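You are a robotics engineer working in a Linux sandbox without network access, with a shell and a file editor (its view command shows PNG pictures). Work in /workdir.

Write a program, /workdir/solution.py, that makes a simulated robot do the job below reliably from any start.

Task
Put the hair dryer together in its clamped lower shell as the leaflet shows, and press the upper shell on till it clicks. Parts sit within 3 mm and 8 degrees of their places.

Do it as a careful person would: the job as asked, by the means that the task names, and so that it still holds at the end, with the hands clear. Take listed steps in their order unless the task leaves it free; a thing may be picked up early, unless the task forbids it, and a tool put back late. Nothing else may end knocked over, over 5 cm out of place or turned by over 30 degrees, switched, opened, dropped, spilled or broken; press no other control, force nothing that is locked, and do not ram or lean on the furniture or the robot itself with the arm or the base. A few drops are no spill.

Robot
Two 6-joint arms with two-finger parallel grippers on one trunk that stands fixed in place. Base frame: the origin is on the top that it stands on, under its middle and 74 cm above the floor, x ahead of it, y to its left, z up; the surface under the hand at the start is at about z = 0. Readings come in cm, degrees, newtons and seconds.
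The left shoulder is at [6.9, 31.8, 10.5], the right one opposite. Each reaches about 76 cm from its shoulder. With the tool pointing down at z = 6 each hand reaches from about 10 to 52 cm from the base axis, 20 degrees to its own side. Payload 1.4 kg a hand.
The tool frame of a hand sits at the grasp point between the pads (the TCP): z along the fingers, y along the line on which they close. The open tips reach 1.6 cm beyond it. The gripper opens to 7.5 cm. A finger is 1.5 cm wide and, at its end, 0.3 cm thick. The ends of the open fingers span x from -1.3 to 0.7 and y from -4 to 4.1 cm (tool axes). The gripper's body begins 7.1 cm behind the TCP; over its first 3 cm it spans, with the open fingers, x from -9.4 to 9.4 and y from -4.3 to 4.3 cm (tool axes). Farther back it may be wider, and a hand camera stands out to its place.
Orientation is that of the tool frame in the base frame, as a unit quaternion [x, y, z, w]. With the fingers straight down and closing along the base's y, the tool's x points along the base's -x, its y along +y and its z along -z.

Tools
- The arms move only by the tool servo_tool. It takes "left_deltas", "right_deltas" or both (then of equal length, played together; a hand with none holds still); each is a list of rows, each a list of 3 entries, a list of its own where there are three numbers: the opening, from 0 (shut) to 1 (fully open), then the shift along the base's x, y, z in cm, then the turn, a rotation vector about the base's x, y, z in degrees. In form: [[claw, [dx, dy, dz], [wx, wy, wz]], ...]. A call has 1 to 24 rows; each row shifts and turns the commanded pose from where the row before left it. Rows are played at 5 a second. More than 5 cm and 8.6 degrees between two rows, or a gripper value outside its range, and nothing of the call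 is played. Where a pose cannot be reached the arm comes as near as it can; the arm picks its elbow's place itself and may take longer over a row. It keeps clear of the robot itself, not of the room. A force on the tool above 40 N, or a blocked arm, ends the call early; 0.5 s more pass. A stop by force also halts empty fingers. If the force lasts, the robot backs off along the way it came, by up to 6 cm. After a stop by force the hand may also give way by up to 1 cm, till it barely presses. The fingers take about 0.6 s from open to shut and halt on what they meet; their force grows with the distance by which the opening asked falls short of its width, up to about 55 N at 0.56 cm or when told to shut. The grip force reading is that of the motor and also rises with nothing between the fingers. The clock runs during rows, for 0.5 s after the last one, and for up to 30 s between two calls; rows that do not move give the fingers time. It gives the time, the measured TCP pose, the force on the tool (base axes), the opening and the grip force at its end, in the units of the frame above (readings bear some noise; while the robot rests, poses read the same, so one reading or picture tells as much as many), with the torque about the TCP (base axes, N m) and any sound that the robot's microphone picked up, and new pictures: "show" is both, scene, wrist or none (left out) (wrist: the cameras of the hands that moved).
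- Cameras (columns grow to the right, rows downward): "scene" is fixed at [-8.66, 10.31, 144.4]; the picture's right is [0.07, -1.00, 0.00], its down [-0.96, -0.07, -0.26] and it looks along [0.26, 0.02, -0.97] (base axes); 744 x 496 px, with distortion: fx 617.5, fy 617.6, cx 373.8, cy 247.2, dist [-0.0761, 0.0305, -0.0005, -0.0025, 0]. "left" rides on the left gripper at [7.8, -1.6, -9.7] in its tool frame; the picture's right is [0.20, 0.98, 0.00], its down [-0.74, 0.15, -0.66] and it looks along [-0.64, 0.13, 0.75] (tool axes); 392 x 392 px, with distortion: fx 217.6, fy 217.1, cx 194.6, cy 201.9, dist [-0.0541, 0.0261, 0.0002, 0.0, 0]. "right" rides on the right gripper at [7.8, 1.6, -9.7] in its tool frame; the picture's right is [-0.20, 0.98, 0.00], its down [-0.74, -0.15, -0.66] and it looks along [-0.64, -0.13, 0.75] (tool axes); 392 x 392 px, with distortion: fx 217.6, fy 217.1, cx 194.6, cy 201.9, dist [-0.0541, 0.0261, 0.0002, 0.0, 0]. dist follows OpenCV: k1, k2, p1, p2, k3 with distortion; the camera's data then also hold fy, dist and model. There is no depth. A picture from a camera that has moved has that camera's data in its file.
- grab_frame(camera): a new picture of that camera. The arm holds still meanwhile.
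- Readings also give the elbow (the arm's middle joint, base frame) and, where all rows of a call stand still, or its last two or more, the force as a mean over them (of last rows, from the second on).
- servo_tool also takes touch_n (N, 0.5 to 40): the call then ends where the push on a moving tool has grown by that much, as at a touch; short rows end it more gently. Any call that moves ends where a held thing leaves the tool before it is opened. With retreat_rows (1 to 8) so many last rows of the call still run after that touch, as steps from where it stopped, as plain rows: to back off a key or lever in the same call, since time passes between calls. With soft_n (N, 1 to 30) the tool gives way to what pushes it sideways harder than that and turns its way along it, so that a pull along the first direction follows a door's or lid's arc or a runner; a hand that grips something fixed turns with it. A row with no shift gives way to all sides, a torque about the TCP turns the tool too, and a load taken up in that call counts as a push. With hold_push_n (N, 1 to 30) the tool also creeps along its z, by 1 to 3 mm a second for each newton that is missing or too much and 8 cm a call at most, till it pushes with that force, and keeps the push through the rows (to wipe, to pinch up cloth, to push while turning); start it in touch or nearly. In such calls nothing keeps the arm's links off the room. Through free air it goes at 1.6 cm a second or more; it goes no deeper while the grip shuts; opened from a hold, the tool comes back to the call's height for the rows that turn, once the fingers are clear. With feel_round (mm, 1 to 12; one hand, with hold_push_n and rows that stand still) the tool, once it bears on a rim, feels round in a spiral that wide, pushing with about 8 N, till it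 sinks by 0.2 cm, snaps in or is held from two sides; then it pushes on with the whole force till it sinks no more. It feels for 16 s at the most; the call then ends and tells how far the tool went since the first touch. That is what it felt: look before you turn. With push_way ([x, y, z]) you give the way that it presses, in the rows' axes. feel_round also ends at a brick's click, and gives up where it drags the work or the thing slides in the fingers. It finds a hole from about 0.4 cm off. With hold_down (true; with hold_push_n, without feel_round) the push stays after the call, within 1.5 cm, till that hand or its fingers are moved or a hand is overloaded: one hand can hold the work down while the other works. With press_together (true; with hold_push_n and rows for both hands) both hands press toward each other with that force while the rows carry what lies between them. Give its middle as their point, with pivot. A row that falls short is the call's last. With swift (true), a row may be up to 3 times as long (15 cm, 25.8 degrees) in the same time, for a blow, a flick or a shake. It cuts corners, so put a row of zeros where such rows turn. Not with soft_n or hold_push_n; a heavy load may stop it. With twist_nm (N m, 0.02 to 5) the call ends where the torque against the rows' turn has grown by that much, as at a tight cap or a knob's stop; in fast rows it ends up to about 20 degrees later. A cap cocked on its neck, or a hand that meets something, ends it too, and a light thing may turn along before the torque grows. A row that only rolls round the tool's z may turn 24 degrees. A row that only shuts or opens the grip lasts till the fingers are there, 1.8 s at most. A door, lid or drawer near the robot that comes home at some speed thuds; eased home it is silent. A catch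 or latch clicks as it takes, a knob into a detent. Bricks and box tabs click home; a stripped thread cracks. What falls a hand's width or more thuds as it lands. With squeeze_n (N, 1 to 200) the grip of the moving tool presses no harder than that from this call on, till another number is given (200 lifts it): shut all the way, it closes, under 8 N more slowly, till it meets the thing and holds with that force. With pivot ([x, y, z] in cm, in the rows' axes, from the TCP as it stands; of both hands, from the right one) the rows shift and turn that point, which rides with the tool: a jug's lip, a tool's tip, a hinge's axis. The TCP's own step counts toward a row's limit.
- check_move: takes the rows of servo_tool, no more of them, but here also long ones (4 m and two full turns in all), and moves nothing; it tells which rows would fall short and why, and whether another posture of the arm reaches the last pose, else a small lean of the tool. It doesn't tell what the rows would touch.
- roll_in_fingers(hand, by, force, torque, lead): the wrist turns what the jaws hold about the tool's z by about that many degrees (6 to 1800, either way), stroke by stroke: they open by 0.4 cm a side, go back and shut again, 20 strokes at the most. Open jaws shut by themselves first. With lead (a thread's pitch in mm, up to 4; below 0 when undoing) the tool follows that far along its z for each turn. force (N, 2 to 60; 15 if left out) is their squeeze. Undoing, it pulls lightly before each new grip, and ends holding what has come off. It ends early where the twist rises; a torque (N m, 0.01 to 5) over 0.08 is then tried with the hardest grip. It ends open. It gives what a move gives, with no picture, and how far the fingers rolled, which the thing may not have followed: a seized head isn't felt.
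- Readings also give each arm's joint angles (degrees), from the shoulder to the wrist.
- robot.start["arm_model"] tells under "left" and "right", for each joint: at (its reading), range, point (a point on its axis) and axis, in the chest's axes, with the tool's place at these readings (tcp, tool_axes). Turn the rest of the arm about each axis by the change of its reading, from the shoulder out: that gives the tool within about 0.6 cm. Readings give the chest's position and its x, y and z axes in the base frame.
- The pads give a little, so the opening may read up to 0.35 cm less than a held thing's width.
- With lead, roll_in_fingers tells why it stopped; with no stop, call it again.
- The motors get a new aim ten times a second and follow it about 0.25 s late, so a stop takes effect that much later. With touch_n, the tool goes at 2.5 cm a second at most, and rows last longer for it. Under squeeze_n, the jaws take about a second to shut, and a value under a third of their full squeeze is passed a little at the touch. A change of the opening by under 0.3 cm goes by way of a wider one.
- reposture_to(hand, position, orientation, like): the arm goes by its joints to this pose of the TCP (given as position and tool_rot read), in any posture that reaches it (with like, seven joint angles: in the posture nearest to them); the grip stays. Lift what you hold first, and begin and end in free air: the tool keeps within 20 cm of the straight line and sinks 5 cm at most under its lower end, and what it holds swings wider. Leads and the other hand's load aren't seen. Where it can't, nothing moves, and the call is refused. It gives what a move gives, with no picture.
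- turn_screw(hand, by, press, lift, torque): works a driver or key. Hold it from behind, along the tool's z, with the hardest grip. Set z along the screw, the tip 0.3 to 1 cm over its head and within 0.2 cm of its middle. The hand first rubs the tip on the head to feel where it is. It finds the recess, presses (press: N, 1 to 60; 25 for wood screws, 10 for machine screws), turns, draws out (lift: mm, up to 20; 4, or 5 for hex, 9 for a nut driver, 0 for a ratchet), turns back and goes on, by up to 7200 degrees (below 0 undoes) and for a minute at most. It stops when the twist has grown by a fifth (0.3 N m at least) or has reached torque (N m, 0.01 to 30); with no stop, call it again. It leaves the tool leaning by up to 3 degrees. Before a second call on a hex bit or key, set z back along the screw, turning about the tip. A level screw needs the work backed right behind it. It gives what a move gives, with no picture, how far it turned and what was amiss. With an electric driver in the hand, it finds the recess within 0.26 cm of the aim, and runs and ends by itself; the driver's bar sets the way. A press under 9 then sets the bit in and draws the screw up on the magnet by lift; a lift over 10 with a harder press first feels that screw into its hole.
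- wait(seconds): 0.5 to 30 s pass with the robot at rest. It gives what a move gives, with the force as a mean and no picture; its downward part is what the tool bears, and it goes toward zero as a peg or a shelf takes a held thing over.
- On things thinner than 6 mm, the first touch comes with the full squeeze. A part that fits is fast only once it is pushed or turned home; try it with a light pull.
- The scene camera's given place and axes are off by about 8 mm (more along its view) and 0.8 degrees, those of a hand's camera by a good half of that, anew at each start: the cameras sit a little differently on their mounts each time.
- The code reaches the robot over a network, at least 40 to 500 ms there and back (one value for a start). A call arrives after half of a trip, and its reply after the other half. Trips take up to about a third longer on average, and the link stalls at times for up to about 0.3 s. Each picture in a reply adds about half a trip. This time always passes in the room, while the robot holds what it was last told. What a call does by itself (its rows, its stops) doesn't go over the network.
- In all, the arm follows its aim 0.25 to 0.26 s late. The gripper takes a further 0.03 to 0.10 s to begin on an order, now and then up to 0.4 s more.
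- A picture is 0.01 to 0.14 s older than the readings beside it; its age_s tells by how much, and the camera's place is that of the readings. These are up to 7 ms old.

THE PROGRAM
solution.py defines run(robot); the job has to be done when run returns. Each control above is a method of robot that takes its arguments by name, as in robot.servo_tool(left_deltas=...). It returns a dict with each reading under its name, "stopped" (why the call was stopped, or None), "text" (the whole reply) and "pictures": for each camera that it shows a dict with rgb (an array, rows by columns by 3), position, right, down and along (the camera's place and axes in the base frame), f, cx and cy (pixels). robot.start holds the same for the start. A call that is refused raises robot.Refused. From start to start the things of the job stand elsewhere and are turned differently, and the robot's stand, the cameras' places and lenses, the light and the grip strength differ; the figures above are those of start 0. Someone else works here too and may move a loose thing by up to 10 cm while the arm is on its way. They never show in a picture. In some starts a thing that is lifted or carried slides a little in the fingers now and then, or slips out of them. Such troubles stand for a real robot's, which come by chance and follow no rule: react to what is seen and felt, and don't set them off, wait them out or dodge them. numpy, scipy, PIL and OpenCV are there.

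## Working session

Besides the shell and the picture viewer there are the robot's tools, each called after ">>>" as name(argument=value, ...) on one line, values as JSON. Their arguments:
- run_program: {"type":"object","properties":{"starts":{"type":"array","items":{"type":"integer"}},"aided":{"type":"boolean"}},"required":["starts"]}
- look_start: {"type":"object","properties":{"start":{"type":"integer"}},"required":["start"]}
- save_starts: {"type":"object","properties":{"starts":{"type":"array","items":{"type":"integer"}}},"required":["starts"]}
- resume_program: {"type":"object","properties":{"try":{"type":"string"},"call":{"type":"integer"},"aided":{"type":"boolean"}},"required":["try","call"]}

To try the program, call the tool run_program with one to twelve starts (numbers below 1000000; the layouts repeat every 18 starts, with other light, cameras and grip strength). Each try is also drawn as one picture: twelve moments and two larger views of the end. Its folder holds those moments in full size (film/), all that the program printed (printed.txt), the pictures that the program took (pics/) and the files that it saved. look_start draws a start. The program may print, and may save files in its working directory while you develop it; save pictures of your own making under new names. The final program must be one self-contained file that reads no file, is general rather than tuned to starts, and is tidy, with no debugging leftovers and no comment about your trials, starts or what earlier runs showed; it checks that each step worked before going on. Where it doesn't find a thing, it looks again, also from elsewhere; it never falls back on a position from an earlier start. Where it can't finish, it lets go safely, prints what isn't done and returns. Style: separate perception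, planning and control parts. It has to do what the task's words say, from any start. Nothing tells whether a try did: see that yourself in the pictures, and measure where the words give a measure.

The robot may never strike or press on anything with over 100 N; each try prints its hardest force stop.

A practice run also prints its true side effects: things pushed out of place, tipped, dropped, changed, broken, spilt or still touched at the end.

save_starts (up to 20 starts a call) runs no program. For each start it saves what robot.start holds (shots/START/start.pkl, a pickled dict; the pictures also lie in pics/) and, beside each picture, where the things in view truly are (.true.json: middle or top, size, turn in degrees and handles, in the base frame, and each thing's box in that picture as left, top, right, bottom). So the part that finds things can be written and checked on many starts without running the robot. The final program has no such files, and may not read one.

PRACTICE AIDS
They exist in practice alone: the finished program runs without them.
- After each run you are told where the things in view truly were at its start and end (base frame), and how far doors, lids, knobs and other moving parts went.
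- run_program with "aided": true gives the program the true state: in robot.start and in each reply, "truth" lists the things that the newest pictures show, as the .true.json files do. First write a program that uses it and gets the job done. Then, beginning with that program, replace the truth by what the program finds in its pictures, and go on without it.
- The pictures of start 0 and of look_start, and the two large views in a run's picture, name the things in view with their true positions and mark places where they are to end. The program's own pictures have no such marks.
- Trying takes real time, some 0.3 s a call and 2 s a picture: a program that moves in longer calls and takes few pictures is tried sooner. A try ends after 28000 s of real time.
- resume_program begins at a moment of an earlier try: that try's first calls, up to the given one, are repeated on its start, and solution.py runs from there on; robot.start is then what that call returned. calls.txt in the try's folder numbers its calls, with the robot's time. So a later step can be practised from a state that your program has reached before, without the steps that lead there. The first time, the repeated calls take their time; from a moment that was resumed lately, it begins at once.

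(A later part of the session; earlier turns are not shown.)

View /workdir/tmp/leaf.png

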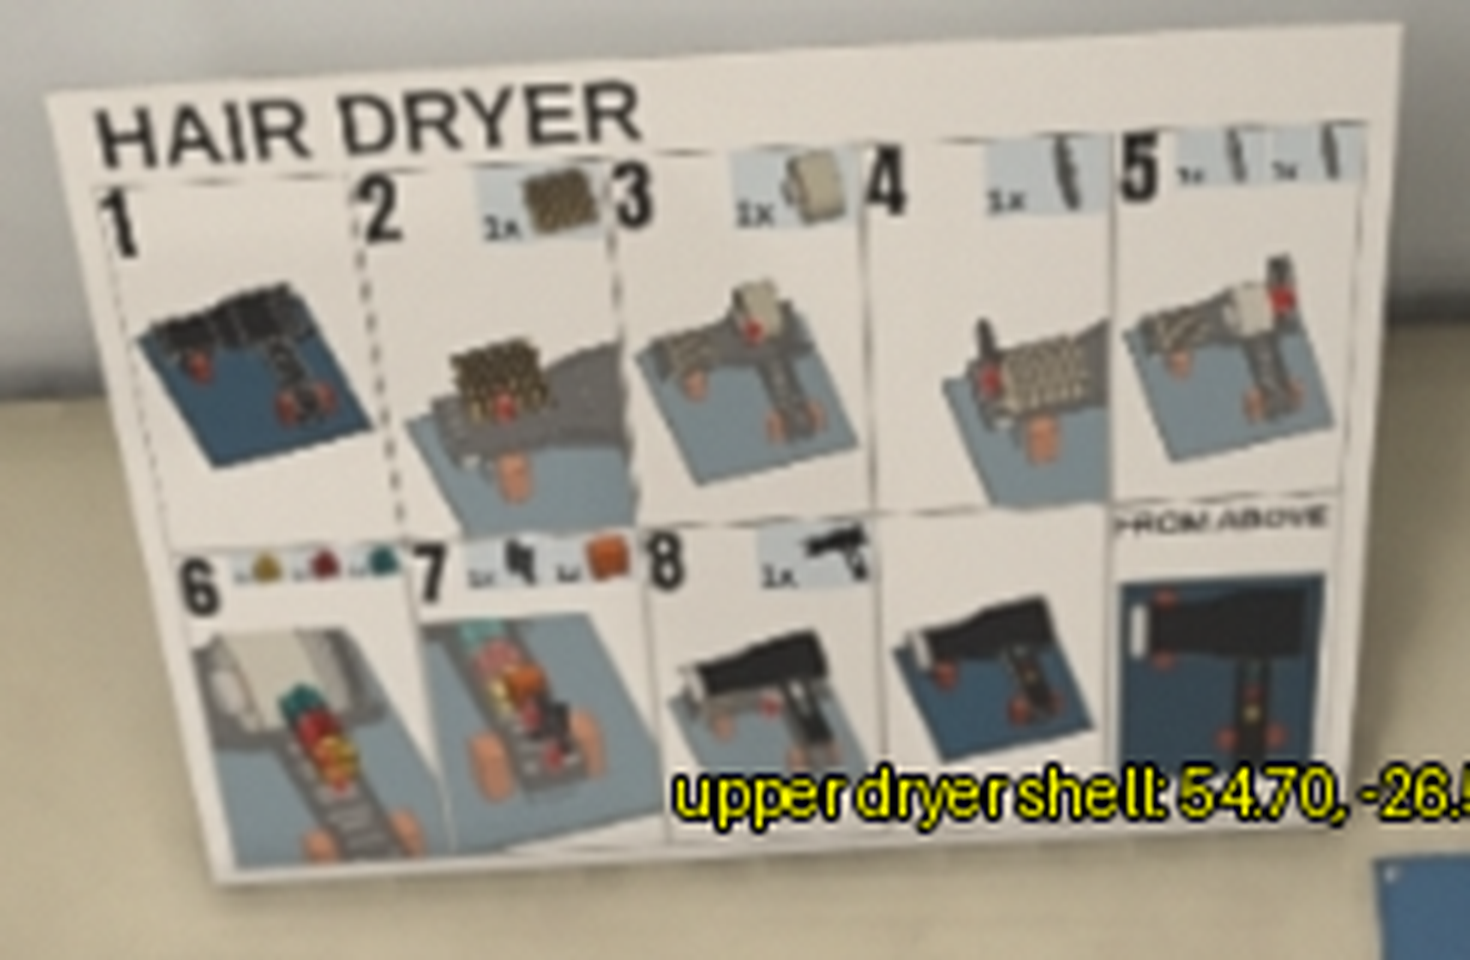

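View /workdir/tmp/all0.png

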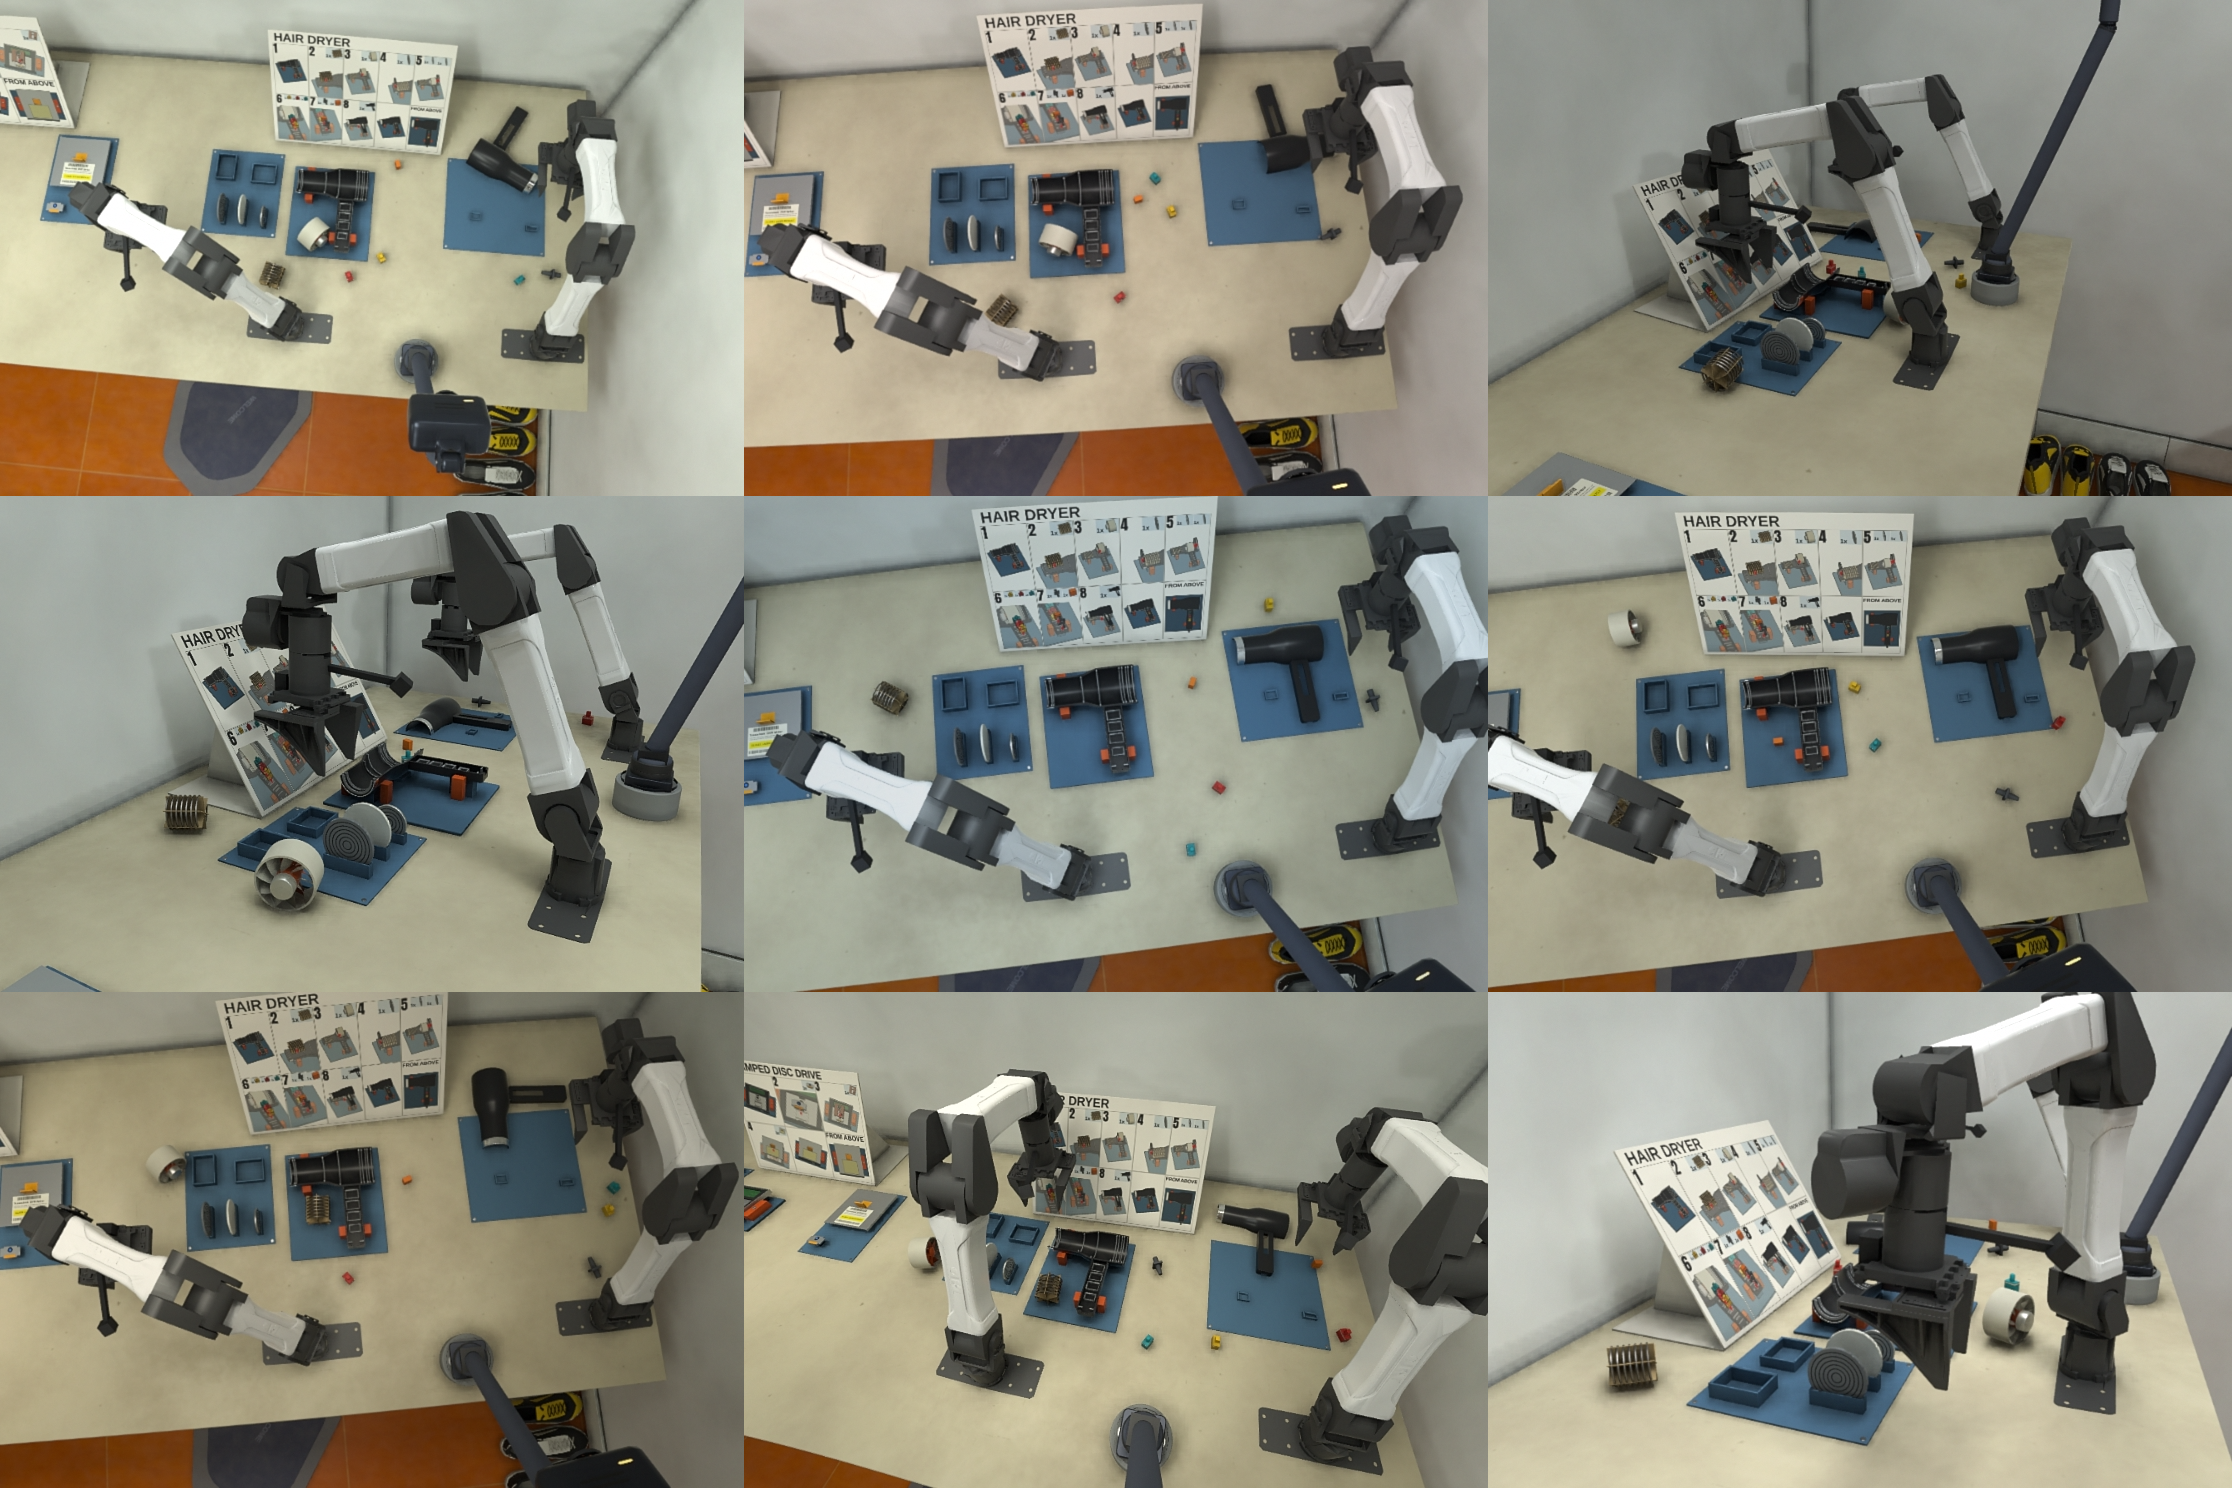

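View /workdir/tmp/all1.png

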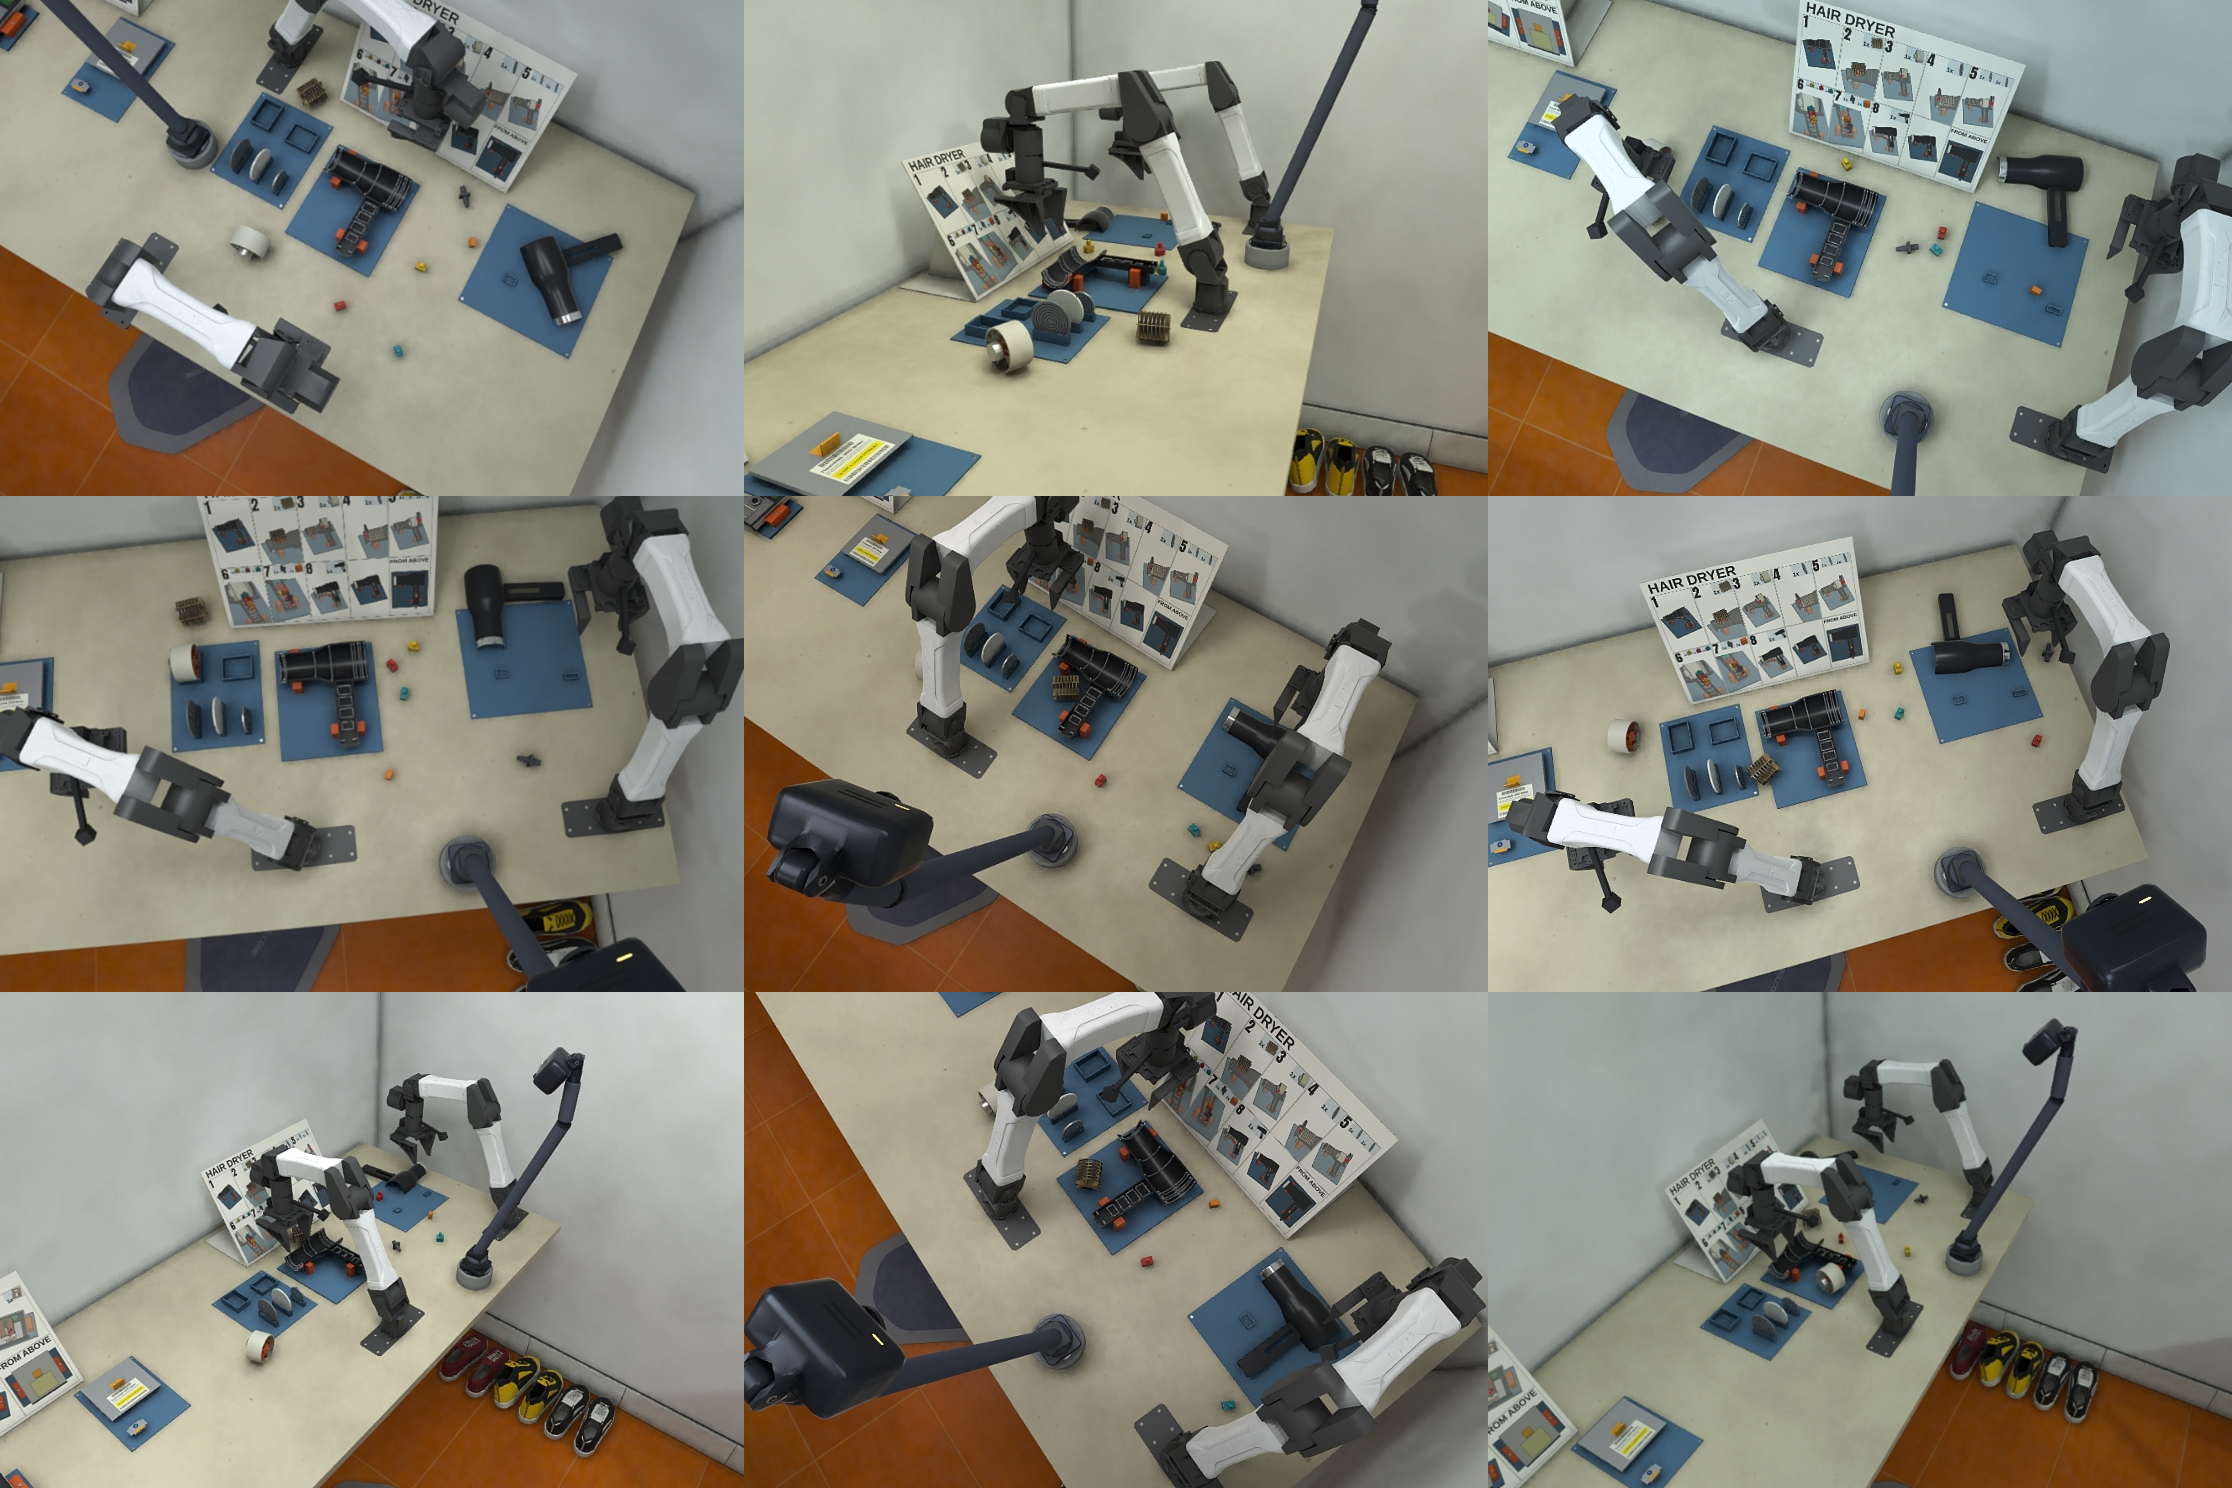

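```bash
cd /workdir; python3 -c "
import pickle
for s in [2,9]:
    d=pickle.load(open(f'shots/{s}/start.pkl','rb'))
    print(d['text']); print(d['arm_model'])
    for c in ['left','right']:
        p=d['pictures'][c]; print({k:v for k,v in p.items() if k!='rgb'})
import numpy as np
from scipy.spatial.transform import Rotation as R
for s in range(18):
    d=pickle.load(open(f'shots/{s}/start.pkl','rb'))
    o=[]
    for c in ['left','right']:
        p=d['pictures'][c]; Rt=R.from_quat(d[c+'_tool_rot']).as_matrix()
        o+= [np.round(Rt.T@(p['position']-d[c+'_position']),2), np.round(Rt.T@p['along'],3), p['f'],p['cx'],p['cy']]
    print(s,*o, d['chest position'], d['arm_model']['left']['point'][0], d['arm_model']['right']['point'][0])
"
python3 -c "
from PIL import Image
W=Image.new('RGB',(392*5,392*2))
for i,s in enumerate([2,3,7,9,13]):
    W.paste(Image.open(f'shots/{s}/pics/000_left.png'),(i*392,0))
    W.paste(Image.open(f'shots/{s}/pics/000_right.png'),(i*392,392))
W.save('tmp/w.png')
"; pip list 2>/dev/null; which gcc g++ cc clang
```

```text
t: 0.0
left_position: [39.44, 29.57, 11.52]
left_tool_rot: [0.0, 1.0, -0.003, -0.014]
left_force: [-0.3, -0.3, -0.1]
left_torque: [-0.01, -0.02, -0.03]
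left_opening: 7.48
left_grasp_force: 0.0
left_joint angles: [0.5, 25.3, 0.0, 76.0, 80.3, 89.6, 0.4]
left_elbow: [19.44, 30.19, 34.48]
right_position: [39.72, -29.57, 12.06]
right_tool_rot: [0.0, 1.0, 0.003, -0.015]
right_force: [-1.1, 0.8, 0.0]
right_torque: [0.0, 0.01, 0.01]
right_opening: 7.52
right_grasp_force: 0.1
right_joint angles: [0.5, 26.2, 0.0, 73.5, 82.0, 89.7, 0.5]
right_elbow: [19.77, -29.84, 34.35]
chest position: [-0.02, -0.0, 10.49]
chest axes: [[1.0, 0.0, 0.0], [0.0, 1.0, 0.0], [0.0, 0.0, 1.0]]
{'left': {'at': [0.48, 25.32, 0.0, 76.0, 80.25, 89.65, 0.45], 'range': [[-148.0, 173.0], [-88.0, 118.0], [0.0, 0.0], [2.0, 175.0], [-88.0, 88.0], [2.0, 178.0], [-118.0, 118.0]], 'point': [[6.0, 30.0, -4.09], [8.0, 29.98, 0.0], [8.0, 29.98, 0.0], [19.29, 29.89, 23.87], [44.49, 29.67, 24.94], [48.23, 29.65, 17.44], [44.19, 29.66, 14.02]], 'axis': [[0.0, 0.0, -1.0], [0.0084, 1.0, 0.0], [0.0, 0.0, 0.0], [0.0084, 1.0, 0.0], [0.0084, 1.0, 0.0], [0.9996, -0.0084, -0.0274], [0.0274, 0.006, 0.9996]], 'slides': [False, False, False, False, False, False, False], 'tcp': [39.43, 29.58, 1.04], 'tool_axes': [[-0.9996, 0.0006, 0.0274], [0.0004, 1.0, -0.006], [-0.0274, -0.006, -0.9996]]}, 'right': {'at': [0.51, 26.25, 0.0, 73.48, 81.95, 89.69, 0.5], 'range': [[-148.0, 173.0], [-88.0, 118.0], [0.0, 0.0], [2.0, 175.0], [-88.0, 88.0], [2.0, 178.0], [-118.0, 118.0]], 'point': [[6.0, -30.0, -4.09], [8.0, -29.98, 0.0], [8.0, -29.98, 0.0], [19.67, -29.88, 23.68], [44.84, -29.65, 25.46], [48.57, -29.62, 17.94], [44.51, -29.64, 14.53]], 'axis': [[0.0, 0.0, 1.0], [-0.0088, 1.0, 0.0], [0.0, 0.0, 0.0], [-0.0088, 1.0, 0.0], [-0.0088, 1.0, 0.0], [-0.9995, -0.0088, 0.0293], [-0.0293, 0.0052, -0.9996]], 'slides': [False, False, False, False, False, False, False], 'tcp': [39.73, -29.57, 1.57], 'tool_axes':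 [[-0.9996, -0.0001, 0.0293], [0.0, 1.0, 0.0052], [-0.0293, 0.0052, -0.9996]]}}
{'position': array([31.84, 28.04, 21.36]), 'right': array([-0.2036,  0.979 , -0.001 ]), 'down': array([0.7562, 0.158 , 0.635 ]), 'along': array([ 0.6218,  0.1286, -0.7726]), 'f': 217.6, 'cx': 194.6, 'cy': 201.9, 'fy': 217.1, 'dist': array([-0.0541,  0.0261,  0.0002,  0.    ,  0.    ]), 'model': 'radial', 'age_s': 0.08}
{'position': array([ 32.2 , -28.  ,  21.93]), 'right': array([ 0.2016,  0.9795, -0.0016]), 'down': array([ 0.7579, -0.1549,  0.6337]), 'along': array([ 0.6205, -0.129 , -0.7735]), 'f': 217.6, 'cx': 194.6, 'cy': 201.9, 'fy': 217.1, 'dist': array([-0.0541,  0.0261,  0.0002,  0.    ,  0.    ]), 'model': 'radial', 'age_s': 0.102}
t: 0.0
left_position: [38.76, 22.09, 12.73]
left_tool_rot: [0.0, 1.0, -0.003, -0.006]
left_force: [-0.6, 0.8, -1.0]
left_torque: [-0.03, 0.04, 0.0]
left_opening: 7.5
left_grasp_force: 0.0
left_joint angles: [11.8, 24.9, 0.0, 73.7, 82.0, 89.6, 11.9]
left_elbow: [18.46, 27.49, 34.45]
right_position: [39.73, -29.6, 12.56]
right_tool_rot: [0.0, 1.0, 0.003, -0.008]
right_force: [-0.2, -1.1, -0.1]
right_torque: [0.01, 0.03, 0.02]
right_opening: 7.5
right_grasp_force: 0.1
right_joint angles: [0.4, 25.5, 0.0, 73.3, 82.1, 89.6, 0.5]
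right_elbow: [19.5, -29.97, 34.43]
chest position: [-0.01, -0.02, 10.5]
chest axes: [[1.0, 0.0, 0.0], [0.0, 1.0, 0.0], [0.0, 0.0, 1.0]]
{'left': {'at': [11.84, 24.91, 0.0, 73.73, 81.95, 89.62, 11.87], 'range': [[-148.0, 173.0], [-88.0, 118.0], [0.0, 0.0], [2.0, 175.0], [-88.0, 88.0], [2.0, 178.0], [-118.0, 118.0]], 'point': [[6.0, 30.0, -4.09], [7.96, 29.59, 0.0], [7.96, 29.59, 0.0], [18.84, 27.3, 23.95], [43.43, 22.15, 26.2], [47.22, 21.36, 18.76], [43.31, 22.15, 15.27]], 'axis': [[0.0, 0.0, -1.0], [0.2052, 0.9787, 0.0], [0.0, 0.0, 0.0], [0.2052, 0.9787, 0.0], [0.2052, 0.9787, 0.0], [0.9787, -0.2052, -0.0103], [0.0114, 0.0044, 0.9999]], 'slides': [False, False, False, False, False, False, False], 'tcp': [38.76, 22.09, 2.22], 'tool_axes': [[-0.9999, -0.0004, 0.0114], [-0.0005, 1.0, -0.0044], [-0.0114, -0.0044, -0.9999]]}, 'right': {'at': [0.44, 25.49, 0.0, 73.35, 82.06, 89.63, 0.48], 'range': [[-148.0, 173.0], [-88.0, 118.0], [0.0, 0.0], [2.0, 175.0], [-88.0, 88.0], [2.0, 178.0], [-118.0, 118.0]], 'point': [[6.0, -30.0, -4.09], [8.0, -29.98, 0.0], [8.0, -29.98, 0.0], [19.36, -29.9, 23.83], [44.49, -29.71, 26.0], [48.33, -29.68, 18.54], [44.32, -29.69, 15.07]], 'axis': [[0.0, 0.0, 1.0], [-0.0076, 1.0, 0.0], [0.0, 0.0, 0.0], [-0.0076, 1.0, 0.0], [-0.0076, 1.0, 0.0], [-0.9999, -0.0076, 0.0156], [-0.0157, 0.0063, -0.9999]], 'slides': [False, False, False, False, False, False, False], 'tcp': [39.72, -29.6, 2.04], 'tool_axes': [[-0.9999, 0.0007, 0.0157], [0.0008, 1.0, 0.0062], [-0.0157, 0.0063, -0.9999]]}}
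{'position': array([31.08, 20.5 , 22.4 ]), 'right': array([-0.2045,  0.9789, -0.0013]), 'down': array([0.746 , 0.1566, 0.6473]), 'along': array([ 0.6337,  0.1314, -0.7623]), 'f': 217.6, 'cx': 194.6, 'cy': 201.9, 'fy': 217.1, 'dist': array([-0.0541,  0.0261,  0.0002,  0.    ,  0.    ]), 'model': 'radial', 'age_s': 0.015}
{'position': array([ 32.06, -28.04,  22.3 ]), 'right': array([0.2026, 0.9792, 0.0036]), 'down': array([ 0.7489, -0.1573,  0.6437]), 'along': array([ 0.6309, -0.1277, -0.7652]), 'f': 217.6, 'cx': 194.6, 'cy': 201.9, 'fy': 217.1, 'dist': array([-0.0541,  0.0261,  0.0002,  0.    ,  0.    ]), 'model': 'radial', 'age_s': 0.02}
0 [ 7.78 -1.61 -9.58] [-0.644  0.133  0.753] 217.6 194.6 201.9 [ 7.8   1.62 -9.65] [-0.644 -0.133  0.753] 217.6 194.6 201.9 [0.0, 0.01, 10.52] [6.0, 30.0, -4.09] [6.0, -30.0, -4.09]
1 [ 7.82 -1.56 -9.59] [-0.642  0.133  0.755] 217.6 194.6 201.9 [ 7.8   1.68 -9.63] [-0.643 -0.133  0.754] 217.6 194.6 201.9 [0.01, 0.0, 10.5] [6.0, 30.0, -4.09] [6.0, -30.0, -4.09]
2 [ 7.87 -1.59 -9.61] [-0.643  0.133  0.754] 217.6 194.6 201.9 [ 7.81  1.63 -9.63] [-0.643 -0.134  0.754] 217.6 194.6 201.9 [-0.02, -0.0, 10.49] [6.0, 30.0, -4.09] [6.0, -30.0, -4.09]
3 [ 7.76 -1.62 -9.6 ] [-0.642  0.133  0.755] 217.6 194.6 201.9 [ 7.78  1.62 -9.62] [-0.643 -0.134  0.754] 217.6 194.6 201.9 [0.01, 0.01, 10.5] [6.0, 30.0, -4.09] [6.0, -30.0, -4.09]
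4 [ 7.87 -1.67 -9.58] [-0.643  0.135  0.753] 217.6 194.6 201.9 [ 7.83  1.65 -9.61] [-0.642 -0.133  0.755] 217.6 194.6 201.9 [0.0, 0.02, 10.51] [6.0, 30.0, -4.09] [6.0, -30.0, -4.09]
5 [ 7.8  -1.55 -9.56] [-0.643  0.134  0.754] 217.6 194.6 201.9 [ 7.8   1.64 -9.62] [-0.643 -0.133  0.754] 217.6 194.6 201.9 [0.01, -0.0, 10.5] [6.0, 30.0, -4.09] [6.0, -30.0, -4.09]
6 [ 7.83 -1.57 -9.55] [-0.644  0.134  0.753] 217.6 194.6 201.9 [ 7.85  1.65 -9.61] [-0.645 -0.133  0.753] 217.6 194.6 201.9 [-0.01, -0.02, 10.48] [6.0, 30.0, -4.09] [6.0, -30.0, -4.09]
7 [ 7.84 -1.6  -9.58] [-0.643  0.133  0.754] 217.6 194.6 201.9 [ 7.77  1.65 -9.65] [-0.641 -0.134  0.756] 217.6 194.6 201.9 [-0.0, 0.01, 10.52] [6.0, 30.0, -4.09] [6.0, -30.0, -4.09]
8 [ 7.85 -1.64 -9.6 ] [-0.642  0.132  0.755] 217.6 194.6 201.9 [ 7.82  1.62 -9.61] [-0.643 -0.133  0.754] 217.6 194.6 201.9 [0.01, -0.01, 10.5] [6.0, 30.0, -4.09] [6.0, -30.0, -4.09]
9 [ 7.8  -1.65 -9.57] [-0.643  0.136  0.754] 217.6 194.6 201.9 [ 7.82  1.62 -9.61] [-0.643 -0.132  0.754] 217.6 194.6 201.9 [-0.01, -0.02, 10.5] [6.0, 30.0, -4.09] [6.0, -30.0, -4.09]
10 [ 7.86 -1.65 -9.59] [-0.645  0.135  0.753] 217.6 194.6 201.9 [ 7.86  1.61 -9.62] [-0.643 -0.131  0.754] 217.6 194.6 201.9 [0.0, -0.0, 10.51] [6.0, 30.0, -4.09] [6.0, -30.0, -4.09]
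11 [ 7.86 -1.58 -9.59] [-0.643  0.135  0.754] 217.6 194.6 201.9 [ 7.8   1.64 -9.65] [-0.643 -0.132  0.754] 217.6 194.6 201.9 [0.03, -0.01, 10.5] [6.0, 30.0, -4.09] [6.0, -30.0, -4.09]
12 [ 7.82 -1.67 -9.58] [-0.644  0.134  0.753] 217.6 194.6 201.9 [ 7.81  1.59 -9.62] [-0.643 -0.133  0.754] 217.6 194.6 201.9 [0.01, 0.01, 10.51] [6.0, 30.0, -4.09] [6.0, -30.0, -4.09]
13 [ 7.8  -1.58 -9.55] [-0.642  0.134  0.754] 217.6 194.6 201.9 [ 7.81  1.61 -9.61] [-0.643 -0.133  0.754] 217.6 194.6 201.9 [0.02, -0.0, 10.47] [6.0, 30.0, -4.09] [6.0, -30.0, -4.09]
14 [ 7.84 -1.66 -9.61] [-0.644  0.134  0.754] 217.6 194.6 201.9 [ 7.89  1.64 -9.61] [-0.643 -0.133  0.754] 217.6 194.6 201.9 [0.02, 0.0, 10.51] [6.0, 30.0, -4.09] [6.0, -30.0, -4.09]
15 [ 7.79 -1.64 -9.6 ] [-0.643  0.135  0.754] 217.6 194.6 201.9 [ 7.8   1.59 -9.62] [-0.645 -0.133  0.753] 217.6 194.6 201.9 [0.01, 0.0, 10.49] [6.0, 30.0, -4.09] [6.0, -30.0, -4.09]
16 [ 7.83 -1.62 -9.57] [-0.644  0.133  0.753] 217.6 194.6 201.9 [ 7.8   1.6  -9.66] [-0.642 -0.133  0.755] 217.6 194.6 201.9 [0.0, 0.01, 10.51] [6.0, 30.0, -4.09] [6.0, -30.0, -4.09]
17 [ 7.8  -1.71 -9.59] [-0.643  0.135  0.754] 217.6 194.6 201.9 [ 7.86  1.59 -9.64] [-0.643 -0.133  0.754] 217.6 194.6 201.9 [0.01, -0.01, 10.5] [6.0, 30.0, -4.09] [6.0, -30.0, -4.09]which: no gcc in (/usr/local/sbin:/usr/local/bin:/usr/sbin:/usr/bin:/sbin:/bin)
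which: no g++ in (/usr/local/sbin:/usr/local/bin:/usr/sbin:/usr/bin:/sbin:/bin)
which: no cc in (/usr/local/sbin:/usr/local/bin:/usr/sbin:/usr/bin:/sbin:/bin)
which: no clang in (/usr/local/sbin:/usr/local/bin:/usr/sbin:/usr/bin:/sbin:/bin)
```

View /workdir/tmp/w.png

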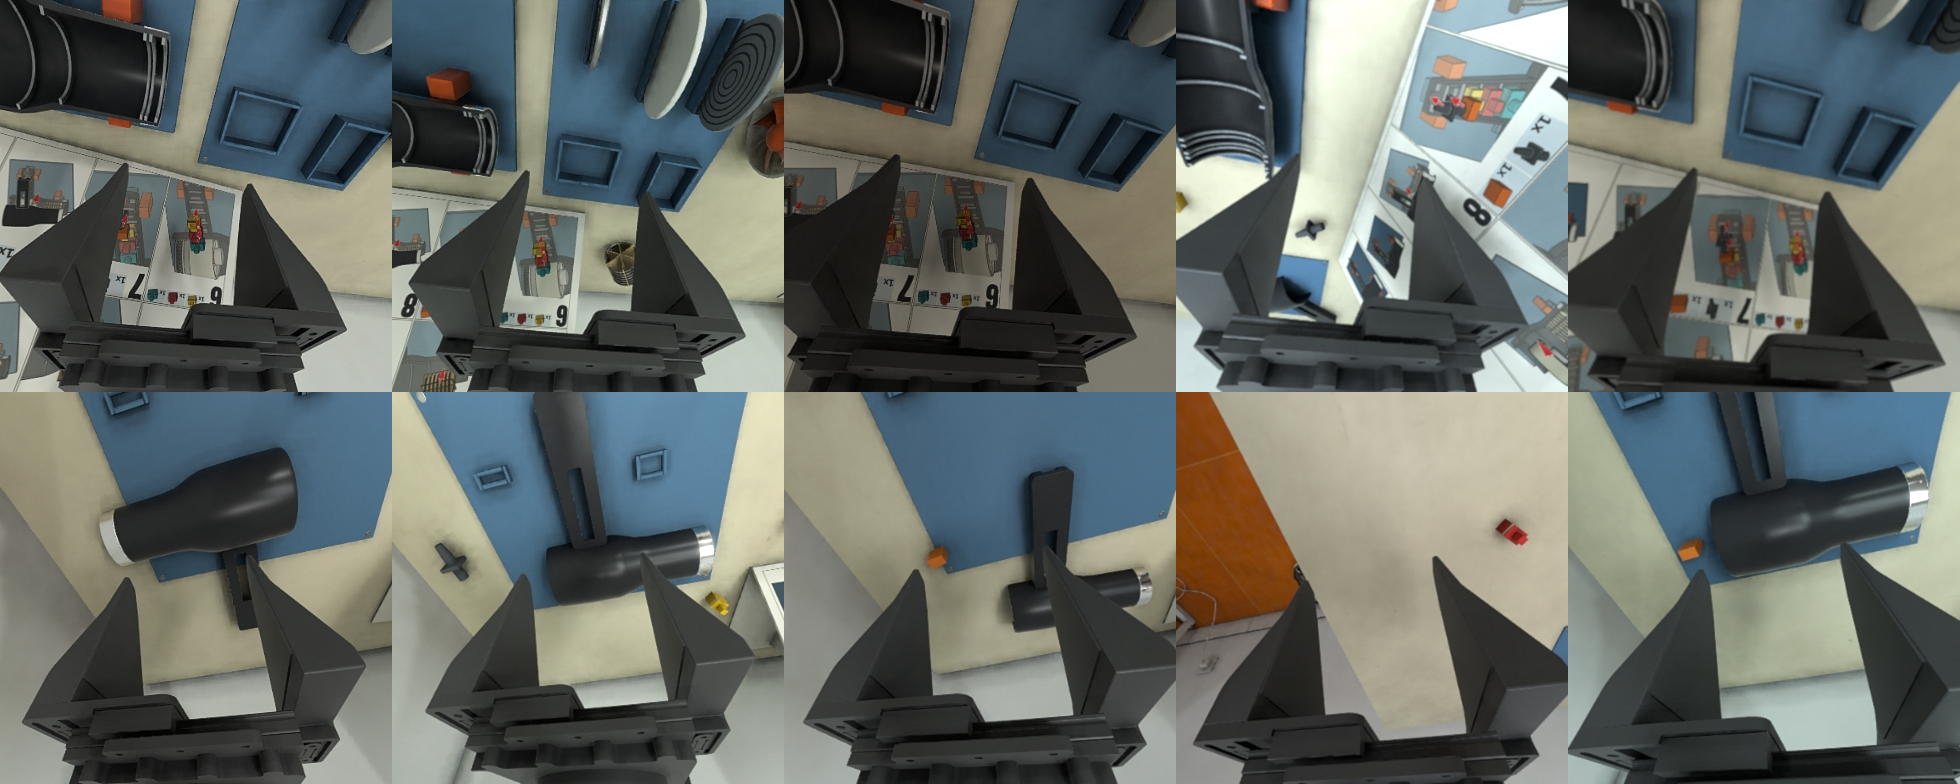

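```bash
mkdir -p /workdir/dev && cd /workdir && cat > dev/base.py <<'EOF'
import numpy as np, pickle, os, time
from scipy.spatial.transform import Rotation as Rot
DOWN = np.diag([-1., 1., -1.])
def rz(a): return Rot.from_euler('z', a, degrees=True).as_matrix()
def ry(a): return Rot.from_euler('y', a, degrees=True).as_matrix()
def rx(a): return Rot.from_euler('x', a, degrees=True).as_matrix()
class Ex:
    def __init__(s, robot):
        s.r = robot; s.last = robot.start; s.log = [robot.start]
        s.cmd = {h: (np.array(s.last[h+'_position'], float), Rot.from_quat(s.last[h+'_tool_rot']).as_matrix()) for h in ('left','right')}
        s.claw = {h: min(1, s.last[h+'_opening']/7.5) for h in ('left','right')}
    def meas(s, h):
        return np.array(s.last[h+'_position'], float), Rot.from_quat(s.last[h+'_tool_rot']).as_matrix()
    def keep(s, r):
        s.log.append(r); s.last = {**s.last, **r}
        return r
    def move(s, h, p=None, R=None, claw=None, step=3.0, astep=8.0, still=1, show='none', **kw):
        p0, R0 = s.cmd[h]
        p = p0 if p is None else np.array(p, float); R = R0 if R is None else R
        if claw is not None: s.claw[h] = claw
        w = Rot.from_matrix(R @ R0.T).as_rotvec(degrees=True)
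        n = max(1, int(np.ceil(max(np.linalg.norm(p-p0)/step, np.linalg.norm(w)/astep))))
        rows = [[s.claw[h], list((p-p0)/n), list(w/n)]]*n + [[s.claw[h], [0,0,0],[0,0,0]]]*still
        while rows:
            part, rows = rows[:24], rows[24:]
            r = s.keep(s.r.servo_tool(**{h+'_deltas': part}, show='none' if rows else show, **kw))
            if r['stopped']: print('STOPPED', r['stopped']); break
        s.cmd[h] = (p, R)
        pm, Rm = s.meas(h)
        print(h, 'cmd', p.round(2), 'err', (pm-p).round(2), Rot.from_matrix(Rm@R.T).as_rotvec(degrees=True).round(1), 'F', r.get(h+'_force'), 'q', r.get(h+'_joint angles'), 'op', r.get(h+'_opening'), 't', r['t'])
        return r
    def save(s, name='log.pkl'):
        pickle.dump(s.log, open(name, 'wb'))
EOF
cat > dev/ex1.py <<'EOF'
def run(robot):
    print(os.getcwd(), os.listdir('.'), os.path.exists('/workdir/dev'), os.cpu_count())
    e = Ex(robot)
    try:
        e.move('left', [25, 55, 16], DOWN)
        for y in (32, 22, 12, 4):
            for (x, z, t) in ((50, 14, 35), (56, 25, 40)):
                r = e.move('left', [x, y, z], ry(-t) @ DOWN, show='wrist')
        print(r['text']); print({k: type(v) for k, v in r.items()}); print(r.get('truth'))
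        e.move('left', [42, 20, 15], DOWN, show='both')
        for p, yaw in (([44, 24, 12], 0), ([44, 16, 12], 0), ([38, 17, 10], 0), ([32, 17, 10], 0), ([36, 12, 11], -80), ([28, 12, 10], -80), ([42, 14, 12], -80), ([42, 26, 12], 60), ([30, 21, 10], 60)):
            e.move('left', p, rz(yaw) @ DOWN, show='wrist')
        print(e.keep(robot.grab_frame(camera='left'))['text'])
        print(robot.check_move(left_deltas=[[1, [0, 0, 20], [0, 0, 0]]]))
    finally:
        e.save()
EOF
cat dev/base.py dev/ex1.py > solution.py
```

```text
(no output)
```

>>> run_program(starts=[4], aided=true)

```text
start 4: the program ran to its end; ended at 45 s after 21 calls; force stops 0; side effects: none; picture: runs/003_start4/film.png
truly, at the start (base frame, cm): nozzle grille middle [31.5, 39.0, 3.0], turned -90.0 degrees; lint filter middle [32.5, 44.0, 4.1], turned -90.0 degrees; intake grille middle [32.5, 49.0, 4.1], turned -90.0 degrees; heater coil middle [44.3, 62.3, 2.6], turned -125.0 degrees; fan motor middle [23.9, 55.7, 3.6], turned -176.0 degrees; cool-air button middle [8.2, 8.2, 1.6], turned 179.0 degrees; heat switch middle [19.1, 1.1, 1.6], turned 45.0 degrees; speed switch middle [55.8, -15.6, 1.6], turned -6.0 degrees; capacitor middle [40.7, 2.9, 1.1], turned -29.0 degrees; cord sleeve middle [32.7, -32.7, 1.2], turned -83.0 degrees; upper dryer shell middle [40.1, -15.5, 2.2], turned -90.0 degrees; clean sled middle [30.0, 91.0, 1.6], turned -90.0 degrees; taped drive lid middle [42.1, 87.0, 2.5], turned -90.0 degrees
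truly, at the end (base frame, cm): nozzle grille middle [31.5, 39.0, 3.0], turned -90.0 degrees; lint filter middle [32.5, 44.0, 4.1], turned -90.0 degrees; intake grille middle [32.5, 49.0, 4.1], turned -90.0 degrees; heater coil middle [44.3, 62.3, 2.6], turned -125.0 degrees; fan motor middle [27.5, 62.8, 3.6], turned -30.0 degrees; cool-air button middle [8.2, 8.2, 1.6], turned 179.0 degrees; heat switch middle [19.1, 1.1, 1.6], turned 45.0 degrees; speed switch middle [55.8, -15.6, 1.6], turned -6.0 degrees; capacitor middle [40.7, 2.9, 1.1], turned -29.0 degrees; cord sleeve middle [32.7, -32.7, 1.2], turned -83.0 degrees; upper dryer shell middle [40.1, -15.5, 2.2], turned -90.0 degrees; leaflet middle [60.7, 18.9, 13.3], turned -93.0 degrees
33 -5.66] [ 5.5 -2.   0.7] F [1.4, 3.1, 0.8] q [39.4, 20.8, 0.0, 97.4, 63.7, 95.5, -39.7] op 7.49 t 33.0
left cmd [28. 12. 10.] err [ 4.53  0.71 -5.4 ] [  4.1 -16.5   1.6] F [24.1, 8.9, -4.8] q [45.1, 11.8, 0.0, 111.9, 47.6, 104.7, -34.3] op 7.5 t 34.7
left cmd [42. 14. 12.] err [-3.38  0.31 -5.79] [ 2.8 -0.4  0.1] F [-3.6, 2.1, -0.7] q [32.0, 28.1, 0.0, 84.2, 68.7, 92.6, -47.8] op 7.49 t 36.9
left cmd [42. 26. 12.] err [-0.18 -2.81 -5.42] [-8.6 -5.8  0.5] F [7.6, -7.8, -0.9] q [0.9, 19.8, 0.0, 96.4, 57.9, 81.5, 61.8] op 7.43 t 41.6
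STOPPED stopped in row 6 (left hand): the arm was blocked (hand on something outside); the commanded pose is now the measured one
left cmd [30. 21. 10.] err [11.5   1.15 -0.98] [ -1.2 -33.3   4.6] F [0.7, 0.0, 0.7] q [8.0, -4.6, 0.0, 123.7, 28.0, 94.6, 71.4] op 7.5 t 44.3
taken
{'stopped': None, 'text': 'every row is in reach', 'every row is in reach': '', 'truth': [{'name': 'nozzle grille', 'centre': [31.5, 39.0, 3.0], 'size': [0.4, 5.2, 5.2], 'yaw': -90.0, 'tilt': 0, 'foot_top_z': [0.4, 5.6]}, {'name': 'lint filter', 'centre': [32.5, 44.0, 4.1], 'size': [0.4, 7.2, 7.2], 'yaw': -90.0, 'tilt': 0, 'foot_top_z': [0.5, 7.7]}, {'name': 'intake grille', 'centre': [32.5, 49.0, 4.1], 'size': [0.4, 7.2, 7.2], 'yaw': -90.0, 'tilt': 0, 'foot_top_z': [0.5, 7.7]}, {'name': 'heater coil', 'centre': [44.3, 62.3, 2.6], 'size': [5.4, 5.2, 5.2], 'yaw': -125.0, 'tilt': 0, 'foot_top_z': [0.0, 5.2]}, {'name': 'fan motor', 'centre': [27.5, 62.8, 3.6], 'size': [5.4, 7.2, 7.2], 'yaw': -30.0, 'tilt': 161, 'foot_top_z': [-1.0, 8.2]}, {'name': 'cool-air button', 'centre': [8.2, 8.2, 1.6], 'size': [2.2, 1.4, 3.1], 'yaw': 179.0, 'tilt': 0, 'foot_top_z': [0.0, 3.1]}, {'name': 'heat switch', 'centre': [19.1, 1.1, 1.6], 'size': [2.2, 1.4, 3.1], 'yaw': 45.0, 'tilt': 0, 'foot_top_z': [0.0, 3.1]}, {'name': 'speed switch', 'centre': [55.8, -15.6, 1.6], 'size': [2.2, 1.4, 3.1], 'yaw': -6.0, 'tilt': 0, 'foot_top_z': [0.0, 3.1]}, {'name': 'capacitor', 'centre': [40.7, 2.9, 1.1], 'size': [1.8, 1.1, 2.1], 'yaw': -29.0, 'tilt': 0, 'foot_top_z': [0.0, 2.1]}, {'name': 'cord sleeve', 'centre': [32.7, -32.7, 1.2], 'size': [2.2, 4.6, 2.4], 'yaw': -83.0, 'tilt': 0, 'foot_top_z': [0.0, 2.4]}, {'name': 'upper dryer shell', 'centre': [40.1, -15.5, 2.2], 'size': [17.4, 20.5, 3.9], 'yaw': -90.0, 'tilt': 0, 'foot_top_z': [0.3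, 4.2]}, {'name': 'leaflet', 'centre': [60.7, 18.9, 13.3], 'size': [42.0, 19.3, 26.5], 'yaw': -93.0, 'tilt': 0, 'foot_top_z': [0.0, 26.5]}], 'pictures': {}}
```

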